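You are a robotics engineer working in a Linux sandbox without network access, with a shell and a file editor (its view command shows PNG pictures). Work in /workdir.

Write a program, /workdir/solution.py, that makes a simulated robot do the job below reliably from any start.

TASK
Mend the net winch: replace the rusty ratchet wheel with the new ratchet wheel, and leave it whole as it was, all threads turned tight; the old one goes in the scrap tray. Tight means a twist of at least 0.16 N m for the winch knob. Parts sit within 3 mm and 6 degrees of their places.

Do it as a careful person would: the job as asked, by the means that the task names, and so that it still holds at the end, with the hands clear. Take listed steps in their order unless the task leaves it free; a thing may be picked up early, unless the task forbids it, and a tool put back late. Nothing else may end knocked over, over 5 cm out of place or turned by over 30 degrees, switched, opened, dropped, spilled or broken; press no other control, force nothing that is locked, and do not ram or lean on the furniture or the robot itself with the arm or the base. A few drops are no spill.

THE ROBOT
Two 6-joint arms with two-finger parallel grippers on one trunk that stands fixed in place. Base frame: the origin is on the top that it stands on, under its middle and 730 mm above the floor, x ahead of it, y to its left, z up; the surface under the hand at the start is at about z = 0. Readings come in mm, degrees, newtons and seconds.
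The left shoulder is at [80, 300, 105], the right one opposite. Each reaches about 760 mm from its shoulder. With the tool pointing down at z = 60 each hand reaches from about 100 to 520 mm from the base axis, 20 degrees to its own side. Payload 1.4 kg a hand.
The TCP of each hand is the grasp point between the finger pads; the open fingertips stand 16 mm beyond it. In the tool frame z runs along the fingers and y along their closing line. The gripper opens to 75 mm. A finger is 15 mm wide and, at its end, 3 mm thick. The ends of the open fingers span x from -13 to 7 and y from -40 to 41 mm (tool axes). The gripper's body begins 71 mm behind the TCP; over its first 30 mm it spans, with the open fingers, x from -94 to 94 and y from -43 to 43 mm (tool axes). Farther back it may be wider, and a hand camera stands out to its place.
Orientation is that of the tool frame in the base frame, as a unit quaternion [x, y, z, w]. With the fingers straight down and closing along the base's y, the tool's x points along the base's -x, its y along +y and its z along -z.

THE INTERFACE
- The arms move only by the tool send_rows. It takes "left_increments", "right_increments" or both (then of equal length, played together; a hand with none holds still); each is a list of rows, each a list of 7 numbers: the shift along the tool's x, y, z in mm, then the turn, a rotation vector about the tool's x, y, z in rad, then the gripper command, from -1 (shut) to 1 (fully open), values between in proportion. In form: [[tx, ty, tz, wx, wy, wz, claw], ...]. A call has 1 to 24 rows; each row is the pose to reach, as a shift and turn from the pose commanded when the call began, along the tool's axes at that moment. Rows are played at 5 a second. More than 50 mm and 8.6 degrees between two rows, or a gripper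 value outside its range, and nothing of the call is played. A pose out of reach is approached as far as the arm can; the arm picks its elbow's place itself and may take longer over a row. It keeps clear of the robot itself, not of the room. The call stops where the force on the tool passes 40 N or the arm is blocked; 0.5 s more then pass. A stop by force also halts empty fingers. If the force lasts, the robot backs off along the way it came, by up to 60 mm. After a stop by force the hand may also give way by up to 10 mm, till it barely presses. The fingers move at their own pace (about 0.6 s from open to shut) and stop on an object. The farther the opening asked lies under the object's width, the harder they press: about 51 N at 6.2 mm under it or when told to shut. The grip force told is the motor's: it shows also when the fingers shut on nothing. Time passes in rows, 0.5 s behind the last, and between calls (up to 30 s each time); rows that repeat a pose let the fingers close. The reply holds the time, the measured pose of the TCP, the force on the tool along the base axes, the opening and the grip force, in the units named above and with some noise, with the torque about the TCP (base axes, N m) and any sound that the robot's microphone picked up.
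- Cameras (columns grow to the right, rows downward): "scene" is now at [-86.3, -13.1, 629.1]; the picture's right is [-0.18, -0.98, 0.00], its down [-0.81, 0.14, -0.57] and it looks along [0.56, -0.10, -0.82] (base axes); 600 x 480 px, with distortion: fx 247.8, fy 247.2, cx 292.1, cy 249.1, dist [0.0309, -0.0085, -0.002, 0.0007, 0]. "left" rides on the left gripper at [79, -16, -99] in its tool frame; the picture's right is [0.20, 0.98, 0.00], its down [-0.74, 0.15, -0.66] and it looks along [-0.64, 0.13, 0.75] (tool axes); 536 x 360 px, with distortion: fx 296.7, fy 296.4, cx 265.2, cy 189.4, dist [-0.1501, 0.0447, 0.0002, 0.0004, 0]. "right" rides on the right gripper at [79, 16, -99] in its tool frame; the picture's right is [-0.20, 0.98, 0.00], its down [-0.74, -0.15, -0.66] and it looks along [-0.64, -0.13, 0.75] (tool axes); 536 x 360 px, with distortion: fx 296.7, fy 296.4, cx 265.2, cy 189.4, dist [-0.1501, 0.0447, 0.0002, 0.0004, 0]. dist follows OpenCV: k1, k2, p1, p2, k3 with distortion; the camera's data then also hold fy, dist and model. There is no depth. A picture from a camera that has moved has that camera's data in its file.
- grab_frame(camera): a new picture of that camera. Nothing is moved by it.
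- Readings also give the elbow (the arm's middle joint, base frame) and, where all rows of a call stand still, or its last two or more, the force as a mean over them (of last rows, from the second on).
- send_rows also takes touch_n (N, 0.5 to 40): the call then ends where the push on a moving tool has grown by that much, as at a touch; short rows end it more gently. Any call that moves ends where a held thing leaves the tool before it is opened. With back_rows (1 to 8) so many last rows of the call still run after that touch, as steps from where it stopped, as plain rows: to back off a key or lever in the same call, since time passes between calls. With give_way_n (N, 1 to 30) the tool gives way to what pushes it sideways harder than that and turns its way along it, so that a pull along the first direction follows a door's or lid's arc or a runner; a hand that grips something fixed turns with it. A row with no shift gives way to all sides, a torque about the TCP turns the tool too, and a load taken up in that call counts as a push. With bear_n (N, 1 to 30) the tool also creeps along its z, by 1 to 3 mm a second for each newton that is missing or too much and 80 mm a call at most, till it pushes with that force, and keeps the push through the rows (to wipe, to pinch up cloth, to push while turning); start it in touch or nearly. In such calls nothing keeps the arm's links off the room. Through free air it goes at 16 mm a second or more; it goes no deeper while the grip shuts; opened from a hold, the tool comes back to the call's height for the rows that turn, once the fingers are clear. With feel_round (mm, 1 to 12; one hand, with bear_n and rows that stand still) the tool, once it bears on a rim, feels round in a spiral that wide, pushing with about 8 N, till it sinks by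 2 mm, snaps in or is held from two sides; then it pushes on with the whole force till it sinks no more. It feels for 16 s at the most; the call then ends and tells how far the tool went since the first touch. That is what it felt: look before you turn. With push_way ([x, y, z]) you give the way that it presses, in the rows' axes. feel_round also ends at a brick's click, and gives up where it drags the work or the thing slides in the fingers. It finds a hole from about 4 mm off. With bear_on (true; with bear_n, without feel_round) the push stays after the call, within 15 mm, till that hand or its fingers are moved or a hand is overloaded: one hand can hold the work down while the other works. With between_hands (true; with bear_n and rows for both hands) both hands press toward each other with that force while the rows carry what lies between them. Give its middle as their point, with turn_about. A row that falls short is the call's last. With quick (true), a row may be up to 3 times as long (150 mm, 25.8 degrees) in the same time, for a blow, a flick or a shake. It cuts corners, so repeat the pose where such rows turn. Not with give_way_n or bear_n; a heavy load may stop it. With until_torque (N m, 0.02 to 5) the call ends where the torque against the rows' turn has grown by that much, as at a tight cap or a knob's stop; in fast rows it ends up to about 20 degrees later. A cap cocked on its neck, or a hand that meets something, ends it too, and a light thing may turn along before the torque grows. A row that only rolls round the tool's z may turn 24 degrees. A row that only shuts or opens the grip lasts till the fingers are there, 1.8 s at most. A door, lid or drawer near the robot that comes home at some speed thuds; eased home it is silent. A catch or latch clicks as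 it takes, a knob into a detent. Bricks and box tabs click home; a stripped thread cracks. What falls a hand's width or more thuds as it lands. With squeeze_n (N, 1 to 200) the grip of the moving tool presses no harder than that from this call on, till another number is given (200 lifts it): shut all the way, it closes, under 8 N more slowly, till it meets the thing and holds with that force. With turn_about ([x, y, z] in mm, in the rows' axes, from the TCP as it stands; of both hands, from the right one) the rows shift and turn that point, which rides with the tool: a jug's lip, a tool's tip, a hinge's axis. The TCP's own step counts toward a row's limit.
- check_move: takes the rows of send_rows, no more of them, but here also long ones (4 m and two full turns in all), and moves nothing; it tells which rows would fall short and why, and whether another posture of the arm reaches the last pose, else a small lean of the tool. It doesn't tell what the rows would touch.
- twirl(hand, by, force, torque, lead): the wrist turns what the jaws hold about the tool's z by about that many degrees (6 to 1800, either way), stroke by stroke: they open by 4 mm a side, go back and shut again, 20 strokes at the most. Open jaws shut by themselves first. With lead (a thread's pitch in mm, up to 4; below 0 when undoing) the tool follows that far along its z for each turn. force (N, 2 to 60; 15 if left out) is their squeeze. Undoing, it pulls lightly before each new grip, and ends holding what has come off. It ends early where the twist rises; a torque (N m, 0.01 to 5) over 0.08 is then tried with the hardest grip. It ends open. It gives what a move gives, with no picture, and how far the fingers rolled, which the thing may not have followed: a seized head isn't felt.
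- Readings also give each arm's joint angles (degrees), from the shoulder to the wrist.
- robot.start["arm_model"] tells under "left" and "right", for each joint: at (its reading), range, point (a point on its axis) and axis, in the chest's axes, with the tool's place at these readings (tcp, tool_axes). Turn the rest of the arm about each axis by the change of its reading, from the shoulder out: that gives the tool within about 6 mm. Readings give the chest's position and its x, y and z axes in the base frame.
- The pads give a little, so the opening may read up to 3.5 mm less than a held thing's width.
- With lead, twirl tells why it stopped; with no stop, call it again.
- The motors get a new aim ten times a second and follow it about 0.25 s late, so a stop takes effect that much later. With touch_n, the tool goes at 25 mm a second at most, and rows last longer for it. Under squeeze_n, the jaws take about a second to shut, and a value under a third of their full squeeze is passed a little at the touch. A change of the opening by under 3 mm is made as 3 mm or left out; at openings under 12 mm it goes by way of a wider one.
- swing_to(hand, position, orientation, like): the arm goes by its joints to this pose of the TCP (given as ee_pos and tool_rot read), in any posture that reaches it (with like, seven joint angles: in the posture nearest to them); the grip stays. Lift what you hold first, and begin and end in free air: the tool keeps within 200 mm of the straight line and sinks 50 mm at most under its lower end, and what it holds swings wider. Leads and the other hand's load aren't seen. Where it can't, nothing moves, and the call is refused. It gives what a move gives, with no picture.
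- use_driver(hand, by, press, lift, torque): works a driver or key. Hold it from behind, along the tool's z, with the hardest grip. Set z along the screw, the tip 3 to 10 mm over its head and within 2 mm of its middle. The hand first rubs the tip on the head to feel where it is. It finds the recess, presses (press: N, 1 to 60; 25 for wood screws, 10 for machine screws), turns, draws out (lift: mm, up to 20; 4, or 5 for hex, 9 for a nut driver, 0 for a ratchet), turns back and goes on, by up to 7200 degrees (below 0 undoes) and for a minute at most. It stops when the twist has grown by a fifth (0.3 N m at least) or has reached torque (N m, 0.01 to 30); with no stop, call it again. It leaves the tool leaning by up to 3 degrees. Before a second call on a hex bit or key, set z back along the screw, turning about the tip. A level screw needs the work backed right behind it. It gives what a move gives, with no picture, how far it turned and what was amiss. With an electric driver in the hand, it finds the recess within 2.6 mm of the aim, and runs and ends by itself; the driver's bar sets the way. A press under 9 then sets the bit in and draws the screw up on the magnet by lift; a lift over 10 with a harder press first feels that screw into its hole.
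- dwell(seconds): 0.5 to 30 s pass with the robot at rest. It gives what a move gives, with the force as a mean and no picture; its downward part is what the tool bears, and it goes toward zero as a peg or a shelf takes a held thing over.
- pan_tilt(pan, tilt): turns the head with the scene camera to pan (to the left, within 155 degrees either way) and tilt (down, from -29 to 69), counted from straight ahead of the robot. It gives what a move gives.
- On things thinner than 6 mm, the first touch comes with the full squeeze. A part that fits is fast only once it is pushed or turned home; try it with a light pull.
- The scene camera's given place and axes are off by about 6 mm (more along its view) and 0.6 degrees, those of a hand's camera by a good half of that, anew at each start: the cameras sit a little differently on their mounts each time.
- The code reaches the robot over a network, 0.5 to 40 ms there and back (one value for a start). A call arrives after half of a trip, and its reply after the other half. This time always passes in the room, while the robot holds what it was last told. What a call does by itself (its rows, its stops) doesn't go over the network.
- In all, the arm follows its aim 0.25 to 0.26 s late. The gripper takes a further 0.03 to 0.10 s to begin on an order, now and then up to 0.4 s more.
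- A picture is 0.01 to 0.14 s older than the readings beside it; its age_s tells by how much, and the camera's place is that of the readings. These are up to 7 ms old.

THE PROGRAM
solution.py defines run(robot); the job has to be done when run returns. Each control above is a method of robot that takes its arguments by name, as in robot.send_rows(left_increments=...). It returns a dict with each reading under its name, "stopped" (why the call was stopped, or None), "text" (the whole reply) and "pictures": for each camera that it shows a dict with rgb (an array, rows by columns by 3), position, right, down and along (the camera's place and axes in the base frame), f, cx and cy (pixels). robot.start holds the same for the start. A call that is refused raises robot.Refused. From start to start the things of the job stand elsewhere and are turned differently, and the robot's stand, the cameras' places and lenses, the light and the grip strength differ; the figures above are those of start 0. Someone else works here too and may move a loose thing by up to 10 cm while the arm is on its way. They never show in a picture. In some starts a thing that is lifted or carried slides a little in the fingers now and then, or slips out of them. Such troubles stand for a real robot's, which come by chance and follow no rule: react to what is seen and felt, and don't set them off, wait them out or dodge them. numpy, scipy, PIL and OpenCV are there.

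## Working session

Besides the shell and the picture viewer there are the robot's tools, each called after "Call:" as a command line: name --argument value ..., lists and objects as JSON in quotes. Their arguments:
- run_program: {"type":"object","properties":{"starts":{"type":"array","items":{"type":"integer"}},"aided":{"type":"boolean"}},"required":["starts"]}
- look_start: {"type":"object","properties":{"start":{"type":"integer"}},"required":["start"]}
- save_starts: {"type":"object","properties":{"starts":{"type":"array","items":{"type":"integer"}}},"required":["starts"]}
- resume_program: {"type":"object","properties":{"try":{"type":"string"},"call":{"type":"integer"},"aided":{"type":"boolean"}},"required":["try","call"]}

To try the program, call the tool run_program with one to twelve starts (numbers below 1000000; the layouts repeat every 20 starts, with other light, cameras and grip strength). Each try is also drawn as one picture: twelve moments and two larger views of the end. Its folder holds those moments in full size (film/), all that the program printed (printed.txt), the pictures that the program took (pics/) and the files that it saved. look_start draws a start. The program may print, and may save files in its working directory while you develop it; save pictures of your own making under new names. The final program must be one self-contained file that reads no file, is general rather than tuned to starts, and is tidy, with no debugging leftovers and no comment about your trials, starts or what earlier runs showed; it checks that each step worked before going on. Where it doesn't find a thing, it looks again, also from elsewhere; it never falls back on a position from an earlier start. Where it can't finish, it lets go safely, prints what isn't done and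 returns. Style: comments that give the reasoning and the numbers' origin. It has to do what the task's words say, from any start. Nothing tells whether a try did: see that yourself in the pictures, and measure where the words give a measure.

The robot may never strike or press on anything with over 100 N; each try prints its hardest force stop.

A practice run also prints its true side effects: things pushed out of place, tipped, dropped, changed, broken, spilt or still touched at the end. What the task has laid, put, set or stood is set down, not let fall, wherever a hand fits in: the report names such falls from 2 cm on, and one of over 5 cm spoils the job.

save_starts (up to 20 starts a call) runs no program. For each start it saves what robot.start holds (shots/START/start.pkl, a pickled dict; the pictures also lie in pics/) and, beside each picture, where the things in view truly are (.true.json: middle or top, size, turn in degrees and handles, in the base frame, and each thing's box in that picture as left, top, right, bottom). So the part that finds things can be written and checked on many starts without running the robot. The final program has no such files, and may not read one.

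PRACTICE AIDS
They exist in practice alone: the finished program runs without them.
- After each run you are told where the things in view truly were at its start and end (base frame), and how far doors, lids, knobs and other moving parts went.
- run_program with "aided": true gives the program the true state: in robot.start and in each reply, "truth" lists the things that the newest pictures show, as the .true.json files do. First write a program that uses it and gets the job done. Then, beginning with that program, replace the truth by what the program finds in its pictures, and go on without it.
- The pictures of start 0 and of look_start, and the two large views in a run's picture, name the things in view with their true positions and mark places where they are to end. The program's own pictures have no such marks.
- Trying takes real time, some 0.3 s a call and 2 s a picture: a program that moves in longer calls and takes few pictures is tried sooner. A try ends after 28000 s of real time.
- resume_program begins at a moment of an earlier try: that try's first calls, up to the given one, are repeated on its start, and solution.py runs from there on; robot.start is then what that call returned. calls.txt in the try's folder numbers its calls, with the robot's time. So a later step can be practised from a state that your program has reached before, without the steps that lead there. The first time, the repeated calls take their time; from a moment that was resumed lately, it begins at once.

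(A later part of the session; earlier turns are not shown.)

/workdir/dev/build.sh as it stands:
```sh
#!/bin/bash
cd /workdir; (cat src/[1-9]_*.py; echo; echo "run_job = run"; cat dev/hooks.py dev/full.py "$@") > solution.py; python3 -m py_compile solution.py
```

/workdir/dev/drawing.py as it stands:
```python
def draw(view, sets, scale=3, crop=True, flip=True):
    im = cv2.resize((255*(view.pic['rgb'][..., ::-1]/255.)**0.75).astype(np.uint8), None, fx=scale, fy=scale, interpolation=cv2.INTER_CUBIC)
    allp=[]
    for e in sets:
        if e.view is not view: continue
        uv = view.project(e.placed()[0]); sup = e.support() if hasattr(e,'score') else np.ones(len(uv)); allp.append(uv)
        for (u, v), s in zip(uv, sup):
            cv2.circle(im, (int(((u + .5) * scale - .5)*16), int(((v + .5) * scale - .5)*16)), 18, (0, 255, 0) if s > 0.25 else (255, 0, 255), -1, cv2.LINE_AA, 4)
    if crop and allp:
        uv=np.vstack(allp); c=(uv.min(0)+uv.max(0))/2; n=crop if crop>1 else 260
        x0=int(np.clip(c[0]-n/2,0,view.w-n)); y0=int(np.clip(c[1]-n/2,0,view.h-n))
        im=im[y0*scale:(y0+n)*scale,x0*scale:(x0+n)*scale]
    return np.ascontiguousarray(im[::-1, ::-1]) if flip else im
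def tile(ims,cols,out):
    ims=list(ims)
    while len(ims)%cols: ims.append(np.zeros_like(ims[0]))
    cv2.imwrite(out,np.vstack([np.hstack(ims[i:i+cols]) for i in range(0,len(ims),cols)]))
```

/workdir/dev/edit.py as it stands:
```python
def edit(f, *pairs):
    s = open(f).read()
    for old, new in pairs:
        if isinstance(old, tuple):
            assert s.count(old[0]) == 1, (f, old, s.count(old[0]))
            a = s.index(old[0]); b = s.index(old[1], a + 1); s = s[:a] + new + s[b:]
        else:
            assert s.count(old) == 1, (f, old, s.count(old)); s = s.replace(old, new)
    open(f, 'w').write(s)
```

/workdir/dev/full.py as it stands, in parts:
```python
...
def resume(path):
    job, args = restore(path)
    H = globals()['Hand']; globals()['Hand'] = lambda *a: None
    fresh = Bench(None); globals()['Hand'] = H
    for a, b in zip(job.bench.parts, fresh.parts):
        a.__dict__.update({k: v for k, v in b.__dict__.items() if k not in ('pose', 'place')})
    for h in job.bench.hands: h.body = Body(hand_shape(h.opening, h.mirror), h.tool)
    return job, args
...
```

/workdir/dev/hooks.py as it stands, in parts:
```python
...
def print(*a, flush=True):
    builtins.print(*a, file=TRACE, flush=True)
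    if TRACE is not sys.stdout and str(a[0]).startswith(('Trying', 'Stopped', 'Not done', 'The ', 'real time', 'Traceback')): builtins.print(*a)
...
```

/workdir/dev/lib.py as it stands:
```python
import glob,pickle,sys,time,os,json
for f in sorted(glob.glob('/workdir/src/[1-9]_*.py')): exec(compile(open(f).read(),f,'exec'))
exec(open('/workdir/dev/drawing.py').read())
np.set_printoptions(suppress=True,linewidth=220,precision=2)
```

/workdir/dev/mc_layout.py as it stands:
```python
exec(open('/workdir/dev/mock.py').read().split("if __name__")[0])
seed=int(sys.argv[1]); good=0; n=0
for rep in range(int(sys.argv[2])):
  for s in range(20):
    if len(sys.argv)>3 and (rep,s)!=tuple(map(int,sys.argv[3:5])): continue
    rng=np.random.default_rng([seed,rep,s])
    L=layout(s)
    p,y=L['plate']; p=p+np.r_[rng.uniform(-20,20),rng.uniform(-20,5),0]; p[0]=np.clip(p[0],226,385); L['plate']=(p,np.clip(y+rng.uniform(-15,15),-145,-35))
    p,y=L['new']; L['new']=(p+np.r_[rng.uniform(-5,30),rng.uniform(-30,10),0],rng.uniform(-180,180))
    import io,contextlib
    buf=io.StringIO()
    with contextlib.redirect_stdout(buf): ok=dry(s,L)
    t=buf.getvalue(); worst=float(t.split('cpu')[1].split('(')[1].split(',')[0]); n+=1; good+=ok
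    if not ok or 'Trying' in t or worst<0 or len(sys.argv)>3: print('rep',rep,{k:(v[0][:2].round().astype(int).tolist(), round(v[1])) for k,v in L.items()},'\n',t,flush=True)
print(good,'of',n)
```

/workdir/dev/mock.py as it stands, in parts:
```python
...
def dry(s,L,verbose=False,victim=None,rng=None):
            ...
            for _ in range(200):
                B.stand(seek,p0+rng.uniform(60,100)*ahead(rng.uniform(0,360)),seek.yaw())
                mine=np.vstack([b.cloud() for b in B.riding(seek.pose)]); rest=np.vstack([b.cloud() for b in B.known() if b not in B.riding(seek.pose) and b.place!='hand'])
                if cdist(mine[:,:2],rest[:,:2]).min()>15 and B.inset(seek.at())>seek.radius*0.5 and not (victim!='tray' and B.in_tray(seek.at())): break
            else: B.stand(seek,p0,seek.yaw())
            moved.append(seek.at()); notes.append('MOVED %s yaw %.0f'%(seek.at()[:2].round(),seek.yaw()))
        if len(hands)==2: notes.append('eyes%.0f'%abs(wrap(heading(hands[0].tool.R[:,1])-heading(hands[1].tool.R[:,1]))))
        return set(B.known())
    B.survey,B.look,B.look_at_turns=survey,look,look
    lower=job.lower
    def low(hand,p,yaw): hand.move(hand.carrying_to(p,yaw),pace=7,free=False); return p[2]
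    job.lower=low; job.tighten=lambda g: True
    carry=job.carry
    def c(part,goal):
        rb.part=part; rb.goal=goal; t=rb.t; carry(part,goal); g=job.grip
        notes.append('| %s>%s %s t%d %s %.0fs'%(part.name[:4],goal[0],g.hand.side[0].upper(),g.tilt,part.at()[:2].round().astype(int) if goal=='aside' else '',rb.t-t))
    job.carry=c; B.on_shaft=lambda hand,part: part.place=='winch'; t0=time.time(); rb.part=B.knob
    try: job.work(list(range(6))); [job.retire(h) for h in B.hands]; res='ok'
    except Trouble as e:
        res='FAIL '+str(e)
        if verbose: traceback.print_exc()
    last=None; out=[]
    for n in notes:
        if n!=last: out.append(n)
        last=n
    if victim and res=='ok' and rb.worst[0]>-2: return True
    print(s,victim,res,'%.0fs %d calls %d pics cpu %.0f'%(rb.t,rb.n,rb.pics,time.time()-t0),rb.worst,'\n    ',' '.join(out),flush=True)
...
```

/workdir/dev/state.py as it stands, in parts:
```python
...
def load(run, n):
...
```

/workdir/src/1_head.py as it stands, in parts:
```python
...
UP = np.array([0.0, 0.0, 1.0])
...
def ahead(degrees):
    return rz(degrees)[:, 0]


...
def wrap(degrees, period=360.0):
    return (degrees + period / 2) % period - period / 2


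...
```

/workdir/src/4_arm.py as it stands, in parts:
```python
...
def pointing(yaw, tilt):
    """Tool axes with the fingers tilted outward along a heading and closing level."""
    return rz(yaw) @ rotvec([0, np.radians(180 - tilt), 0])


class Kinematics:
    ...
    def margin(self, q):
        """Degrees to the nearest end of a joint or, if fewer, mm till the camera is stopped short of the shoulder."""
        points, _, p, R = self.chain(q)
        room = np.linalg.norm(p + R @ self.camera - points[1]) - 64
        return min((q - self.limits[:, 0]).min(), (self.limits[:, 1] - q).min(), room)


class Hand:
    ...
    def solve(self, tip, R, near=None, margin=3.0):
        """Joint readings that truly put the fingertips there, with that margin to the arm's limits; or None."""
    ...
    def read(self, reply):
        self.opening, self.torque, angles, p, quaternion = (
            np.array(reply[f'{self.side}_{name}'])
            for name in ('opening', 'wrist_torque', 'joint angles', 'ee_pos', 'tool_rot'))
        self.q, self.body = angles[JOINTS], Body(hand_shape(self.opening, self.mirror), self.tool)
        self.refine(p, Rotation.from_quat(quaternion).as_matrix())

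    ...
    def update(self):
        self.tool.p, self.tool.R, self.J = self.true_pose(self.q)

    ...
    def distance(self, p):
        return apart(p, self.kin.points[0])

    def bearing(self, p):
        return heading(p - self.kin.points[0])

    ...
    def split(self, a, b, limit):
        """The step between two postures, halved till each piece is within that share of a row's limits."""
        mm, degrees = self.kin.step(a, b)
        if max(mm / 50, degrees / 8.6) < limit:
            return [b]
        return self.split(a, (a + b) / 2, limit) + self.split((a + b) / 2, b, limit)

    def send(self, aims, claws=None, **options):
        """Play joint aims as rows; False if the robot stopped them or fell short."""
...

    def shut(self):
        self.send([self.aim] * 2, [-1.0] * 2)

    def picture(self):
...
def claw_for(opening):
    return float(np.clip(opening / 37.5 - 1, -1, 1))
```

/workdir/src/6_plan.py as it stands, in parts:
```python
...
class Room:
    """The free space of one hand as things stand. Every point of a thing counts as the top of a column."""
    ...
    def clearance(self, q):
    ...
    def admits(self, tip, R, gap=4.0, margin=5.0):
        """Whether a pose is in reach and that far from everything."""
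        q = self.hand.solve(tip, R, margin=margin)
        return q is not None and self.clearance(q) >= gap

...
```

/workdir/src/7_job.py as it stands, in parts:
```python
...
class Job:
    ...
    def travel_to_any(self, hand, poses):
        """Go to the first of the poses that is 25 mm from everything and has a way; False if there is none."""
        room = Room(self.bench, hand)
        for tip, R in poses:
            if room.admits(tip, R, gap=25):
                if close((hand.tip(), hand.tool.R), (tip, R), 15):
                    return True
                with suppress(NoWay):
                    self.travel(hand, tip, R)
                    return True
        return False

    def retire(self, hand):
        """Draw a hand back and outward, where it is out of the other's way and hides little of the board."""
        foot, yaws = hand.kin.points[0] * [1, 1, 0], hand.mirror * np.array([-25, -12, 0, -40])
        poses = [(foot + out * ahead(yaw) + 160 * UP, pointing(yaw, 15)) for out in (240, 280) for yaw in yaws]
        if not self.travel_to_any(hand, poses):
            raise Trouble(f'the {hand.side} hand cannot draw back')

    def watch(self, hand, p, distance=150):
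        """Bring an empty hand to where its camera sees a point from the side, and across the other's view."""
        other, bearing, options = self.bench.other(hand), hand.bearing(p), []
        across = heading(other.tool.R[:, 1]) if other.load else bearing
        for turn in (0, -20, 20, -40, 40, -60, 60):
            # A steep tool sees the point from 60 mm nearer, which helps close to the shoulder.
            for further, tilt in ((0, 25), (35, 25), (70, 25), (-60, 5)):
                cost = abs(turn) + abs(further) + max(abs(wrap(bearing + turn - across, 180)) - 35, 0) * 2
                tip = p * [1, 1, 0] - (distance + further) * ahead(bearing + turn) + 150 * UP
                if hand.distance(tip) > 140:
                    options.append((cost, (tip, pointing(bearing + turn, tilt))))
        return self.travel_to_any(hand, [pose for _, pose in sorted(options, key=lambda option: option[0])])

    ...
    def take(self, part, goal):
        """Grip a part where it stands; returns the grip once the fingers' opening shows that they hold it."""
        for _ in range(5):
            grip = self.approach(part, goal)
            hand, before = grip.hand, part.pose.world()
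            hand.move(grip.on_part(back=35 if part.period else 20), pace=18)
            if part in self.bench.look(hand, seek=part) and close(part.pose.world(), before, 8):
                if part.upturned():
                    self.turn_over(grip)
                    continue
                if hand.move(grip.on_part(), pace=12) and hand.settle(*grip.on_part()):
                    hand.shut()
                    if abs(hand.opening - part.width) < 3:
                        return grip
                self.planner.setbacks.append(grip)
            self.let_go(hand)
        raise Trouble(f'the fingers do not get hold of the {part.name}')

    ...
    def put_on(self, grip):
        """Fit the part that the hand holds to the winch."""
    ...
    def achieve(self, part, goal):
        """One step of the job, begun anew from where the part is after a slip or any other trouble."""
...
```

```bash
cd /workdir && python3 - <<'EOF'
import pickle,glob,numpy as np
for f in sorted(glob.glob('runs/039_*/log.pkl')+glob.glob('runs/028_*/log.pkl')):
    log=pickle.load(open(f,'rb')); d={}
    for n,name,kw,r in log:
        if name=='send_rows':
            for s in ('left','right'):
                if s+'_increments' in kw:
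                    c=kw[s+'_increments'][-1][6]
                    if c<0: d.setdefault((s[0],round(37.5*(c+1)),round(r[s+'_opening'])),[]).append(r[s+'_grip_force'])
    print(f.split('/')[1],{k:float(np.median(v).round(1)) for k,v in sorted(d.items())})
EOF
cat > dev/t_watch.py <<'EOF'
def main(robot):
    job, args = resume(rundir + '/ck_143_put_on.pkl'); b = job.bench
    def watch(hand, p, distance=150):
        room = Room(b, hand); bearing = hand.bearing(p); builtins.print('distance', hand.distance(p))
        for turn in (0, -20, 20, -40, 40, -60, 60, 80):
            out = []
            for further, tilt in ((-30, 25), (0, 25), (35, 25), (70, 25), (-60, 5), (0, 5), (0, 15)):
                tip = p * [1, 1, 0] - (distance + further) * ahead(bearing + turn) + 150 * UP
                q = hand.solve(tip, pointing(bearing + turn, tilt), margin=-99)
                out.append('d%3d m%4d c%4d' % (hand.distance(tip), hand.kin.margin(q), room.clearance(q)) if q is not None else ' ' * 16)
            builtins.print('%4d' % turn, ' | '.join(out))
        os._exit(0)
    job.watch = watch
    job.put_on(*args)
EOF
python3 -u dev/replay.py runs/039_start401 dev/t_watch.py | cut -c1-200; cat /tmp/mc1.txt | tail -n +15 | cut -c1-250; cat /tmp/mc2.txt | cut -c1-250
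```

```text
028_start101 {('l', 0, 22): 51.8, ('l', 0, 55): 51.8, ('r', 0, 22): 51.9, ('r', 0, 34): 50.9, ('r', 0, 35): 51.9, ('r', 28, 34): 39.9, ('r', 28, 35): 41.3}
028_start109 {('l', 0, 22): 51.0, ('l', 0, 55): 50.8, ('r', 0, 22): 50.9, ('r', 0, 34): 50.8, ('r', 28, 34): 50.2, ('r', 28, 35): 50.3}
028_start205 {('l', 0, 22): 56.2, ('l', 0, 34): 55.7, ('l', 0, 35): 56.0, ('l', 0, 54): 56.1, ('l', 28, 34): 54.7, ('l', 28, 35): 55.2, ('r', 0, 22): 56.0}
028_start207 {('l', 0, 0): 45.4, ('l', 0, 22): 58.8, ('l', 0, 34): 58.6, ('l', 0, 35): 58.8, ('l', 0, 55): 58.9, ('l', 28, 34): 57.8, ('l', 28, 35): 58.1, ('r', 0, 22): 59.0}
028_start210 {('l', 0, 22): 49.9, ('l', 0, 34): 49.9, ('l', 0, 35): 49.8, ('l', 0, 55): 50.1, ('l', 28, 34): 39.3, ('l', 28, 35): 39.9, ('r', 0, 22): 50.1}
028_start212 {('l', 0, 22): 52.0, ('l', 0, 55): 51.7, ('r', 0, 22): 52.1, ('r', 0, 34): 51.9, ('r', 28, 34): 50.9, ('r', 28, 35): 51.4}
028_start213 {('l', 0, 22): 52.1, ('l', 0, 34): 51.8, ('l', 0, 55): 51.8, ('l', 28, 34): 51.2, ('l', 28, 35): 51.4, ('r', 0, 22): 52.0}
028_start214 {('r', 0, 22): 51.1, ('r', 0, 35): 46.2, ('r', 0, 54): 50.9, ('r', 0, 55): 50.8, ('r', 28, 34): 50.2, ('r', 28, 35): 50.4}
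028_start215 {('l', 0, 22): 50.8, ('l', 0, 55): 51.0, ('r', 0, 22): 51.1, ('r', 0, 34): 49.4, ('r', 0, 35): 51.0, ('r', 28, 34): 49.9, ('r', 28, 35): 50.2}
028_start216 {('l', 0, 22): 50.9, ('l', 0, 55): 51.0, ('r', 0, 22): 50.8, ('r', 0, 34): 50.8, ('r', 0, 35): 50.8, ('r', 28, 34): 40.1, ('r', 28, 35): 50.4}
028_start217 {('l', 0, 22): 53.1, ('l', 0, 34): 52.8, ('l', 0, 55): 53.0, ('l', 28, 34): 51.8, ('l', 28, 35): 52.5, ('r', 0, 22): 53.2}
028_start42 {('l', 0, 22): 53.1, ('l', 0, 34): 52.9, ('l', 0, 35): 53.0, ('l', 0, 55): 52.9, ('l', 28, 34): 52.3, ('l', 28, 35): 52.8, ('r', 0, 22): 53.1}
039_start400 {('l', 0, 22): 51.1, ('l', 0, 54): 47.0, ('l', 0, 55): 51.0, ('r', 0, 21): 51.0, ('r', 0, 22): 50.9, ('r', 0, 34): 51.0, ('r', 0, 35): 50.8, ('r', 28, 34): 50.2, ('r', 28, 35): 50.4}
039_start401 {('l', 0, 54): 52.0, ('l', 0, 55): 52.0, ('r', 0, 22): 52.0, ('r', 0, 34): 52.0, ('r', 28, 34): 41.0, ('r', 28, 35): 51.5}
039_start402 {('l', 0, 22): 52.7, ('l', 0, 34): 52.9, ('l', 0, 55): 52.8, ('l', 28, 34): 42.1, ('l', 28, 35): 47.6, ('r', 0, 22): 52.8}
039_start403 {('l', 0, 22): 53.9, ('l', 0, 35): 53.9, ('l', 0, 55): 54.1, ('l', 28, 34): 42.6, ('l', 28, 35): 53.2, ('r', 0, 22): 54.1}
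039_start404 {('l', 0, 22): 55.8, ('l', 0, 34): 55.8, ('l', 0, 35): 56.4, ('l', 0, 55): 56.0, ('l', 28, 34): 55.2, ('l', 28, 35): 55.4, ('r', 0, 22): 55.9}
039_start406 {('l', 0, 10): 49.8, ('l', 0, 22): 50.3, ('l', 0, 34): 49.7, ('l', 0, 35): 50.0, ('l', 0, 55): 50.0, ('l', 28, 34): 48.9, ('l', 28, 35): 49.6, ('r', 0, 22): 50.0}
039_start408 {('l', 0, 22): 51.1, ('l', 0, 35): 51.0, ('l', 0, 55): 50.9, ('l', 28, 34): 49.8, ('l', 28, 35): 50.4, ('r', 0, 22): 51.0, ('r', 0, 35): 51.2, ('r', 28, 34): 45.0, ('r', 28, 35): 50.3}
039_start409 {('l', 0, 22): 50.9, ('l', 0, 54): 47.6, ('l', 0, 55): 51.0, ('r', 0, 22): 51.0, ('r', 0, 34): 51.0, ('r', 0, 35): 51.2, ('r', 28, 34): 49.9, ('r', 28, 35): 50.4}
039_start412 {('l', 0, 22): 52.3, ('l', 0, 55): 52.0, ('r', 0, 22): 51.9, ('r', 0, 34): 51.6, ('r', 0, 35): 52.1, ('r', 28, 34): 41.4, ('r', 28, 35): 51.8}
039_start414 {('r', 0, 22): 51.2, ('r', 0, 35): 50.8, ('r', 0, 54): 50.6, ('r', 0, 55): 51.0, ('r', 28, 34): 50.3, ('r', 28, 35): 50.4}
039_start415 {('l', 0, 22): 51.0, ('l', 0, 55): 51.0, ('r', 0, 22): 50.9, ('r', 0, 34): 51.1, ('r', 0, 35): 50.9, ('r', 28, 34): 40.5, ('r', 28, 35): 50.2}
039_start418 {('l', 0, 22): 57.0, ('l', 0, 34): 57.0, ('l', 0, 35): 56.9, ('l', 0, 55): 57.0, ('l', 28, 34): 56.8, ('l', 28, 35): 56.8, ('r', 0, 21): 56.9}
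Traceback (most recent call last):
  File "/workdir/dev/hooks.py", line 55, in run
    main(SPY)
    ~~~~^^^^^
  File "/workdir/dev/t_watch.py", line 14, in main
    job.put_on(*args)
    ~~~~~~~~~~^^^^^^^
  File "/workdir/dev/full.py", line 27, in outer
    SPY.args = a; checkpoint((self, a), '%03d_%s' % (SPY.n, name))
                  ~~~~~~~~~~^^^^^^^^^^^^^^^^^^^^^^^^^^^^^^^^^^^^^^
  File "/workdir/dev/hooks.py", line 44, in checkpoint
    p.dump((SPY.n, job))
    ~~~~~~^^^^^^^^^^^^^^
AttributeError: Can't get local object 'main.<locals>.watch'

real time 0 s, cpu 1 s, calls 143
60 of 60
```

```bash
cd /workdir && sed -i 's/    def watch(hand, p/    def watch(self, hand, p/; s/    job.watch = watch/    Job.watch = watch/' dev/t_watch.py && python3 -u dev/replay.py runs/039_start401 dev/t_watch.py | cut -c1-200; cat /tmp/mc1.txt | tail -n 4 | cut -c1-250
```

```text
CHECKPOINT 143_put_on call 143
[143   0s]  put_on Grip(left drum off 24 tilt 36)
[143   0s]   thread_on Grip(left drum off 24 tilt 36) -104.1
[143   0s]    travel left (287.3 -126.9 173.9) .
[145 227s]     . travel l tip (288.3 -125.2 175.2) aim-q (0.4 -1.0 -0.8 -4.2 -0.3 0.2) F (3 -2 -1) T (0.12 0.03 -0.04) o 54.9 drum (286.5 -116.4 148.3)/-103.5/0.2 T-est (1.4 2.3 -2.9)/-1/1
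distance 289.93877413568674
   0 d169 m  17 c -22 | d139 m  13 c   5 | d104 m   7 c  39 | d 69 m   0 c  42 | d199 m   5 c -59 | d139 m   1 c -42 | d139 m   7 c -11
 -20 d181 m  15 c -23 | d157 m  10 c   5 | d132 m   3 c  40 | d112 m  -4 c  43 | d207 m   4 c -71 | d157 m   2 c -27 | d157 m   6 c -12
  20 d181 m  14 c -21 | d157 m   9 c   7 | d132 m   3 c  40 | d112 m  -4 c  43 | d207 m   4 c -53 | d157 m   2 c -24 | d157 m   6 c -10
 -40 d212 m   9 c -17 | d199 m   5 c   9 | d190 m   0 c  42 | d186 m  -4 c  75 | d228 m   3 c -77 | d199 m   2 c -30 | d199 m   4 c  -9
  40 d212 m   7 c  -9 | d199 m   4 c  13 | d190 m   0 c  43 | d186 m  -4 c  76 | d228 m   3 c -45 | d199 m   2 c -17 | d199 m   3 c  -4
 -60 d252 m   1 c -18 | d251 m  -1 c   0 | d254 m  -5 c  22 | d262 m  -8 c  43 | d257 m   2 c -72 | d251 m   1 c -27 | d251 m   0 c -21
  60 d252 m   0 c -13 | d251 m  -3 c   8 | d254 m  -6 c  41 | d262 m  -9 c  75 | d257 m   2 c -33 | d251 m   1 c -23 | d251 m   0 c  -5
  80 d293 m  -9 c -10 | d302 m -12 c  19 | d315 m -16 c  40 | d332 m -20 c  23 | d288 m   0 c -45 | d302 m  -1 c -13 | d302 m  -6 c   2
     | knob>a L t12 [413 102] 92s | drum>a L t36 [410 243] 15s | rust>t L t27  16s eyes106 | new >w R t27  33s MOVED [440. 159.] yaw 3 eyes115 | drum>w L t36  33s eyes87 | knob>w L t12  92s
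drum 20 of 20
knob 20 of 20
tray 20 of 20
```

```bash
cd /workdir && python3 - <<'EOF'
exec(open('dev/edit.py').read())
edit('dev/mock.py',
("""    B.survey,B.look,B.look_at_turns=survey,look,look
""","""    B.survey,B.look,B.look_at_turns=survey,look,look
    if 'ERR' in os.environ:
        E=pickle.load(open('/workdir/dev/errors.pkl','rb')); g=np.random.default_rng([int(os.environ['ERR']),s,int(abs(L['new'][1]))])
        for h in B.hands: h.errors=E[h.side][g.integers(len(E[h.side]))]; h.update()
    watch=job.watch
    def w(hand,p,distance=150):
        ok=watch(hand,p,distance)
        if not ok: notes.append('NOWATCH-%s'%hand.side); print('Trying: no watch')
        return ok
    job.watch=w
"""))
EOF
cat > dev/get_errors.py <<'EOF'
exec(open('/workdir/dev/lib.py').read())
E = {'left': [], 'right': []}
for d in sorted(glob.glob('/workdir/runs/0[23]*_*')):
    f = sorted(glob.glob(d + '/ck_*_screw_on.pkl'))
    if not f: continue
    try:
        u = pickle.Unpickler(open(f[-1], 'rb')); u.persistent_load = lambda i: None if i == 'robot' else globals()[i[4:]]
        n, (job, a) = u.load()
    except Exception as e: print(d, e); continue
    for h in job.bench.hands:
        if len(h.errors) == 18: E[h.side].append(h.errors)
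for k, v in E.items(): print(k, len(v), np.mean(v, 0), np.std(v, 0))
pickle.dump(E, open('/workdir/dev/errors.pkl', 'wb'))
EOF
python3 dev/get_errors.py; (ERR=1 python3 dev/mc_layout.py 21 2 > /tmp/a.txt 2>&1 &  ERR=2 python3 dev/mc_layout.py 22 2 > /tmp/b.txt 2>&1; wait); cat /tmp/a.txt /tmp/b.txt | grep -v "no watch" | cut -c1-300
```

```text
left 57 [ 0.08  0.39  0.38 -0.77  0.68 -0.38  0.   -0.    0.08 -0.08 -0.39  0.   -3.45  0.26  3.99  0.62  0.65 -0.65] [ 0.55  0.37  0.49  2.04  1.19  1.87  0.    0.07  0.07  0.21  0.2   0.   12.39  6.32  2.62  0.45  0.33  0.59]
right 57 [ 0.26  0.11 -0.04  0.16  0.05 -0.3   0.   -0.04 -0.02 -0.17 -0.    0.    2.57 -0.36  1.71  0.69 -0.33 -0.48] [ 0.51  0.3   0.44  2.45  1.4   2.98  0.    0.04  0.06  0.21  0.28  0.   13.34  6.72  1.81  0.54  0.44  0.56]
rep 0 {'plate': ([300, -128], -102), 'tray': ([238, 120], -90), 'new': ([271, -377], 126), 'board': ([288, -125], -90)} 
1 None ok 300s 135 calls 48 pics cpu 6 (9.0, 35, 'right', 'knob', 'carry>set_do>low>move>follow>') 
     | knob>a R t12 [ 388 -305] 100s | drum>a L t36 [388  15] 18s | rust>t L t27  17s eyes119 | new >w R t27  33s NOWATCH-right eyes53 | drum>w L t36  27s eyes96 | knob>w R t12  104s

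rep 1 {'plate': ([298, -119], -103), 'tray': ([238, 120], -90), 'new': ([280, -369], -5), 'board': ([288, -125], -90)} 
1 None ok 294s 132 calls 47 pics cpu 5 (8.9, 45, 'left', 'drum', 'carry>set_do>low>move>follow>') 
     | knob>a R t12 [ 388 -285] 98s | drum>a L t36 [388  35] 18s | rust>t L t27  16s eyes117 | new >w R t27  31s NOWATCH-right eyes54 | drum>w L t36  26s eyes98 | knob>w R t12  101s

40 of 40
rep 0 {'plate': ([269, -123], -116), 'tray': ([238, 120], -90), 'new': ([280, -362], -97), 'board': ([288, -125], -90)} 
1 None ok 300s 133 calls 47 pics cpu 6 (4.1, 2, 'right', 'knob', 'w>watch>travel>travel>follow>') 
     | knob>a R t12 [ 388 -285] 99s | drum>a L t36 [388  15] 19s | rust>t R t27  20s eyes128 | new >w R t27  35s NOWATCH-right eyes67 | drum>w L t36  26s eyes84 | knob>w R t12  98s

rep 0 {'plate': ([226, -17], -89), 'tray': ([238, 156], -90), 'new': ([298, -342], 168), 'board': ([287, -90], -90)} 
 12 None ok 311s 138 calls 48 pics cpu 10 (-2.1, 2, 'right', 'knob', 'w>watch>travel>travel>follow>') 
     | knob>a R t12 [ 387 -170] 100s | drum>a L t36 [387  30] 19s | rust>t L t27  16s eyes133 | new >w R t27  32s eyes125 | drum>w L t36  34s eyes102 | knob>w R t12  106s

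rep 1 {'plate': ([302, -115], -97), 'tray': ([238, 120], -90), 'new': ([258, -350], 26), 'board': ([288, -125], -90)} 
1 None ok 284s 116 calls 48 pics cpu 5 (9.0, 25, 'right', 'knob', 'carry>set_do>low>move>follow>') 
     | knob>a R t12 [ 388 -305] 92s | drum>a L t36 [388  35] 18s | rust>t R t27  19s eyes73 | new >w R t27  31s NOWATCH-right eyes48 | drum>w L t36  25s eyes97 | knob>w R t12  96s

rep 1 {'plate': ([248, -83], -74), 'tray': ([288, 120], -90), 'new': ([220, -340], 153), 'board': ([338, -125], -90)} 
9 None ok 296s 135 calls 48 pics cpu 6 (9.0, 35, 'right', 'knob', 'carry>set_do>low>move>follow>') 
     | knob>a R t12 [ 398 -245] 100s | drum>a L t36 [378 -25] 19s | rust>t L t27  15s eyes80 | new >w R t27  33s NOWATCH-right eyes37 | drum>w L t36  26s eyes93 | knob>w R t12  100s

rep 1 {'plate': ([315, -147], -107), 'tray': ([240, 163], -91), 'new': ([172, -141], -26), 'board': ([287, -83], -91)} 
15 None ok 294s 132 calls 47 pics cpu 6 (8.9, 45, 'left', 'drum', 'carry>set_do>low>move>follow>') 
     | knob>a R t12 [ 382 -365] 98s | drum>a L t36 [389  15] 18s | rust>t L t27  17s eyes134 | new >w R t27  33s NOWATCH-right eyes58 | drum>w L t36  26s eyes91 | knob>w R t12  100s

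40 of 40
```

```bash
cd /workdir && sed -i 's/((-30, 25), (0, 25), (35, 25), (70, 25), (-60, 5), (0, 5), (0, 15))/((0, 25), (18, 25), (-30, 35), (-15, 35), (0, 35), (18, 35), (-30, 45), (-50, 45))/' dev/t_watch.py && python3 -u dev/replay.py runs/039_start401 dev/t_watch.py | cut -c1-200 | tail -9;  sed -i 's/+ 150 \* UP/+ 120 * UP/' dev/t_watch.py && python3 -u dev/replay.py runs/039_start401 dev/t_watch.py | cut -c1-200 | tail -9; sed -i 's/+ 120 \* UP/+ 180 * UP/' dev/t_watch.py && python3 -u dev/replay.py runs/039_start401 dev/t_watch.py | cut -c1-200 | tail -9
```

```text
distance 289.93877413568674
   0 d139 m  13 c   5 | d121 m  10 c  22 | d169 m  24 c  -3 | d154 m  21 c  10 | d139 m  18 c  25 | d121 m  14 c  40 | d169 m   3 c  14 | d189 m   8 c  -2
 -20 d157 m  10 c   5 | d144 m   7 c  23 | d181 m  19 c  -3 | d169 m  16 c  10 | d157 m  12 c  25 | d144 m   7 c  43 | d181 m  23 c  16 | d198 m  29 c  -2
  20 d157 m   9 c   7 | d144 m   6 c  25 | d181 m  18 c  -1 | d169 m  15 c  12 | d157 m  11 c  25 | d144 m   6 c  42 | d181 m  20 c  15 | d198 m  27 c   0
 -40 d199 m   5 c   9 | d194 m   2 c  26 | d212 m  10 c   0 | d205 m   7 c  12 | d199 m   4 c  26 | d194 m   0 c  43 | d212 m   9 c  16 | d222 m  14 c  -1
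  40 d199 m   4 c  13 | d194 m   1 c  28 | d212 m   8 c   6 | d205 m   5 c  19 | d199 m   2 c  31 | d194 m   0 c  47 | d212 m   6 c  23 | d222 m  11 c   4
 -60 d251 m  -1 c   0 | d252 m  -3 c  13 | d252 m  -1 c   0 | d251 m  -3 c   5 | d251 m  -5 c  14 | d252 m  -8 c  26 | d252 m  -5 c   8 | d255 m  -1 c   0
  60 d251 m  -3 c   8 | d252 m  -4 c  24 | d252 m  -3 c   0 | d251 m  -5 c  11 | d251 m  -7 c  25 | d252 m  -9 c  42 | d252 m  -8 c  14 | d255 m  -4 c  -1
  80 d302 m -12 c  19 | d308 m -14 c  36 | d293 m -16 c   6 | d297 m -18 c  20 | d302 m -20 c  35 | d308 m -22 c  31 | d293 m -24 c  23 | d289 m -21 c   4
distance 289.93877413568674
   0 d139 m  18 c  -4 | d121 m  15 c  10 | d169 m   0 c   0 | d154 m  -1 c  11 | d139 m   0 c  13 | d121 m   6 c  11 | d169 m -24 c -13 | d189 m -15 c -11
 -20 d157 m  16 c  12 | d144 m  13 c  30 | d181 m  25 c   2 | d169 m  22 c  17 | d157 m  18 c  31 | d144 m  13 c  49 | d181 m  28 c  19 | d198 m  34 c   0
  20 d157 m  15 c   6 | d144 m  12 c  24 | d181 m  24 c  -2 | d169 m  20 c  11 | d157 m  17 c  24 | d144 m  12 c  37 | d181 m  10 c  14 | d198 m  13 c  -2
 -40 d199 m  11 c   6 | d194 m   9 c  24 | d212 m  16 c  -2 | d205 m  13 c  12 | d199 m  10 c  27 | d194 m   7 c  44 | d212 m  15 c  16 | d222 m  21 c  -1
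  40 d199 m  10 c   6 | d194 m   8 c  23 | d212 m  14 c  -1 | d205 m  12 c  12 | d199 m   9 c  26 | d194 m   5 c  43 | d212 m  13 c  17 | d222 m  18 c   0
 -60 d251 m   4 c  -2 | d252 m   3 c   8 | d252 m   5 c  -8 | d251 m   3 c  -1 | d251 m   1 c   8 | d252 m  -1 c  21 | d252 m   0 c   0 | d255 m   4 c  -8
  60 d251 m   3 c   7 | d252 m   1 c  24 | d252 m   3 c  -2 | d251 m   1 c  10 | d251 m   0 c  24 | d252 m  -3 c  41 | d252 m  -1 c  13 | d255 m   2 c  -3
  80 d302 m  -5 c  18 | d308 m  -7 c  36 | d293 m  -9 c   6 | d297 m -11 c  21 | d302 m -13 c  33 | d308 m -15 c  24 | d293 m -17 c  24 | d289 m -14 c   4
distance 289.93877413568674
   0 d139 m   7 c   6 | d121 m   5 c  23 | d169 m  18 c  -1 | d154 m  16 c  12 | d139 m  13 c  27 | d121 m  10 c  43 | d169 m  25 c  17 | d189 m  29 c   0
 -20 d157 m   4 c   6 | d144 m   1 c  24 | d181 m  14 c  -1 | d169 m  10 c  11 | d157 m   7 c  24 | d144 m   2 c  41 | d181 m  17 c  14 | d198 m  23 c  -3
  20 d157 m   3 c   7 | d144 m   0 c  24 | d181 m  12 c  -3 | d169 m   9 c  10 | d157 m   5 c  24 | d144 m   0 c  42 | d181 m  15 c  13 | d198 m  21 c  -4
 -40 d199 m  -1 c  10 | d194 m  -3 c  27 | d212 m   3 c  -1 | d205 m   0 c  12 | d199 m  -2 c  27 | d194 m  -6 c  45 | d212 m   2 c  16 | d222 m   8 c  -3
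  40 d199 m  -2 c  13 | d194 m  -4 c  31 | d212 m   1 c   1 | d205 m  -1 c  16 | d199 m  -4 c  31 | d194 m  -7 c  49 | d212 m   0 c  19 | d222 m   5 c   0
 -60 d251 m  -8 c -11 | d252 m -10 c   4 | d252 m  -8 c  -6 | d251 m -10 c   6 | d251 m -12 c  16 | d252 m -15 c  26 | d252 m -12 c  17 | d255 m  -8 c   5
  60 d251 m -10 c  22 | d252 m -11 c  35 | d252 m -10 c  15 | d251 m -12 c  27 | d251 m -14 c  37 | d252 m -16 c  52 | d252 m -15 c  29 | d255 m -11 c  10
  80 d302 m -20 c  14 | d308 m -22 c  32 | d293 m -23 c   2 | d297 m -26 c  17 | d302 m -28 c  32 | d308 m -30 c  39 | d293 m -31 c  20 | d289 m -28 c   0
```

```bash
cd /workdir && python3 - <<'EOF'
exec(open('dev/edit.py').read())
edit('src/7_job.py',
(("        for turn in (0, -20, 20, -40, 40, -60, 60):","        return self.travel_to_any(hand, [pose for _, pose in sorted(options"),
"""        # Close to the shoulder, a steep tool can see the point from nearer, and a flat one ducks under the other hand.
        stances = (0, 150, 25), (35, 150, 25), (70, 150, 25), (-60, 150, 5), (0, 125, 35), (20, 125, 35)
        for turn, (further, z, tilt) in product((0, -20, 20, -40, 40, -60, 60), stances):
            cost = abs(turn) + abs(further) + 2 * (150 - z + max(abs(wrap(bearing + turn - across, 180)) - 35, 0))
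            tip = p * [1, 1, 0] - (distance + further) * ahead(bearing + turn) + z * UP
            if hand.distance(tip) > 140:
                options.append((cost, (tip, pointing(bearing + turn, tilt))))
"""),
('''        """Go to the first of the poses that is 25 mm from everything and has a way; False if there is none."""
        room = Room(self.bench, hand)
        for tip, R in poses:
            if room.admits(tip, R, gap=25):
''','''        """Go to the first of the poses that is well clear of everything and has a way; False if there is none."""
        room = Room(self.bench, hand)
        for gap, (tip, R) in product((25, 12), poses):
            if room.admits(tip, R, gap):
'''),
("                    hand.shut()\n","                    hand.shut(part.width)\n"))
edit('src/4_arm.py',
('''    def shut(self):
        self.send([self.aim] * 2, [-1.0] * 2)
''','''    def shut(self, width):
        """Grip with full force, but stop short: should the part slip out, the fingers must not seize the shaft."""
        self.send([self.aim] * 3, [claw_for(width - 8)] * 3)
'''))
EOF
(ERR=1 python3 dev/mc_layout.py 21 2 > /tmp/a.txt 2>&1 &  ERR=2 python3 dev/mc_layout.py 22 2 > /tmp/b.txt 2>&1; wait); cat /tmp/a.txt /tmp/b.txt | grep -v "no watch" | cut -c1-300
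```

```text
40 of 40
rep 0 {'plate': ([226, -17], -89), 'tray': ([238, 156], -90), 'new': ([298, -342], 168), 'board': ([287, -90], -90)} 
 12 None ok 312s 138 calls 48 pics cpu 7 (-2.1, 2, 'right', 'knob', 'w>watch>travel>travel>follow>') 
     | knob>a R t12 [ 387 -170] 101s | drum>a L t36 [387  30] 19s | rust>t L t27  16s eyes133 | new >w R t27  32s eyes125 | drum>w L t36  34s eyes102 | knob>w R t12  106s

40 of 40
```

```bash
cd /workdir && cat > dev/r_401.py <<'EOF'
def main(robot):
    job, args = resume('/workdir/runs/039_start401/ck_143_put_on.pkl')
    job.put_on(*args); job.achieve(job.bench.knob, 'winch')
    for h in job.bench.hands: job.retire(h)
EOF
dev/build.sh dev/r_401.py; sed -n 141,146p runs/039_start401/calls.txt
```

```text
141 221.5 s send_rows
142 223.2 s send_rows
143 224.7 s send_rows
144 224.8 s check_move
145 227.1 s send_rows
146 227.2 s grab_frame
```

Call:
resume_program --try "039_start401" --call 143 --aided true

```text
start 401: the program ran to its end; ended at 399 s after 118 calls; force stops 0; side effects: none; picture: runs/040_start401/film.png
truly, at the start (base frame, mm): winch plate middle [281.0, -135.0, 71.0], turned -104.0 degrees; new ratchet wheel middle [261.0, -350.0, 21.0], turned -108.0 degrees; strap drum middle [285.0, -116.0, 77.0], turned -104.0 degrees; winch crank middle [277.0, -150.0, 117.0], turned -104.0 degrees; winch knob middle [285.0, -116.0, 122.0], turned -104.0 degrees; rusty ratchet wheel middle [285.0, -116.0, 45.0], turned -104.0 degrees; winch scrap top [238.0, 120.0, 15.0], turned -90.0 degrees; blue lead middle [333.0, 370.0, 3.0]; yellow lead middle [333.0, 430.0, 3.0]; winch repair board middle [288.0, -125.0, 5.0], turned -90.0 degrees; red lead middle [333.0, 490.0, 3.0];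 winch leaflet middle [567.0, -115.0, 133.0], turned -91.0 degrees; scrap tray middle [238.0, 120.0, 25.0], turned -90.0 degrees; blue plug middle [163.0, 354.0, 7.0], turned 90.0 degrees; red plug middle [163.0, 474.0, 7.0], turned 90.0 degrees
truly, at the end (base frame, mm): winch plate middle [281.0, -135.0, 71.0], turned -104.0 degrees; new ratchet wheel middle [286.0, -116.0, 45.0], turned -104.0 degrees; strap drum middle [285.0, -115.0, 77.0], turned -104.0 degrees; winch crank middle [277.0, -149.0, 117.0], turned -104.0 degrees; winch knob middle [285.0, -116.0, 122.0], turned 145.0 degrees; rusty ratchet wheel middle [238.0, 122.0, 25.0], turned -113.0 degrees; winch scrap top [238.0, 120.0, 15.0], turned -90.0 degrees; blue lead middle [333.0, 370.0, 3.0]; yellow lead middle [333.0, 430.0, 3.0]; blue plug middle [163.0, 354.0, 7.0], turned 90.0 degrees; blue plug middle [163.0, 386.0, 7.0], turned 90.0 degrees; yellow plug middle [163.0, 414.0, 7.0], turned 90.0 degrees; red lead middle [333.0, 490.0, 3.0]; yellow plug middle [163.0, 446.0, 7.0], turned 90.0 degrees; red plug middle [163.0, 474.0, 7.0], turned 90.0 degrees; scrap tray middle [238.0, 120.0, 25.0], turned -90.0 degrees
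real time 340 s, cpu 7 s, calls 261
```

```bash
cd /workdir && ls && ls src dev old && wc -l src/*.py && awk 'length > 120' src/*.py | head && cat dev/final.sh && ls runs | tail -20
```

```text
__pycache__
dev
looks
old
pics
runs
shots
solution.py
src
start0
dev:
Df.pkl
Df2.pkl
Dw.pkl
__pycache__
askew.py
base.py
brief.sh
build.sh
collect.py
common.py
cut.sh
drawing.py
e1.py
e2.py
e3.py
edit.py
errors.pkl
final.sh
first.py
full.py
get_errors.py
go.py
hooks.py
hv.py
kin.py
knobmap.py
lib.py
looks0.pkl
m.py
mc.py
mc_layout.py
mc_lean.py
mc_near.py
mc_up.py
mock.py
models.py
mont.py
moves.py
r.py
r_316.py
r_317.py
r_401.py
r_fresh.py
r_lean.py
r_square.py
replay.py
s1.py
s2.py
s3.py
s4.py
s5.py
shapefit.py
slips.py
state.py
t1.py
t2.py
t3.py
t4.py
t5.py
t6.py
t7.py
t8.py
t9.py
t_lean.py
t_lean2.py
t_pinch.py
t_rep.py
t_tray.py
t_traylook.py
t_turns.py
t_watch.py
truth.py
views4.pkl
vis.py
vreg.py
x1.py
x2.py
x3.py
y1.py

old:
solution_027.py
solution_030.py
src018
src021
src1

src:
1_head.py
2_vision.py
3_shapes.py
4_arm.py
5_bench.py
6_plan.py
7_job.py
   114 src/1_head.py
   333 src/2_vision.py
   111 src/3_shapes.py
   347 src/4_arm.py
   353 src/5_bench.py
   240 src/6_plan.py
   623 src/7_job.py
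  2121 total
#!/bin/bash
cd /workdir; cat src/[1-9]_*.py > solution.py; python3 -m py_compile solution.py
031_start317
033_start317
034_start317
035_start316
036_start316
037_start316
038_start317
039_start400
039_start401
039_start402
039_start403
039_start404
039_start406
039_start408
039_start409
039_start412
039_start414
039_start415
039_start418
040_start401
```

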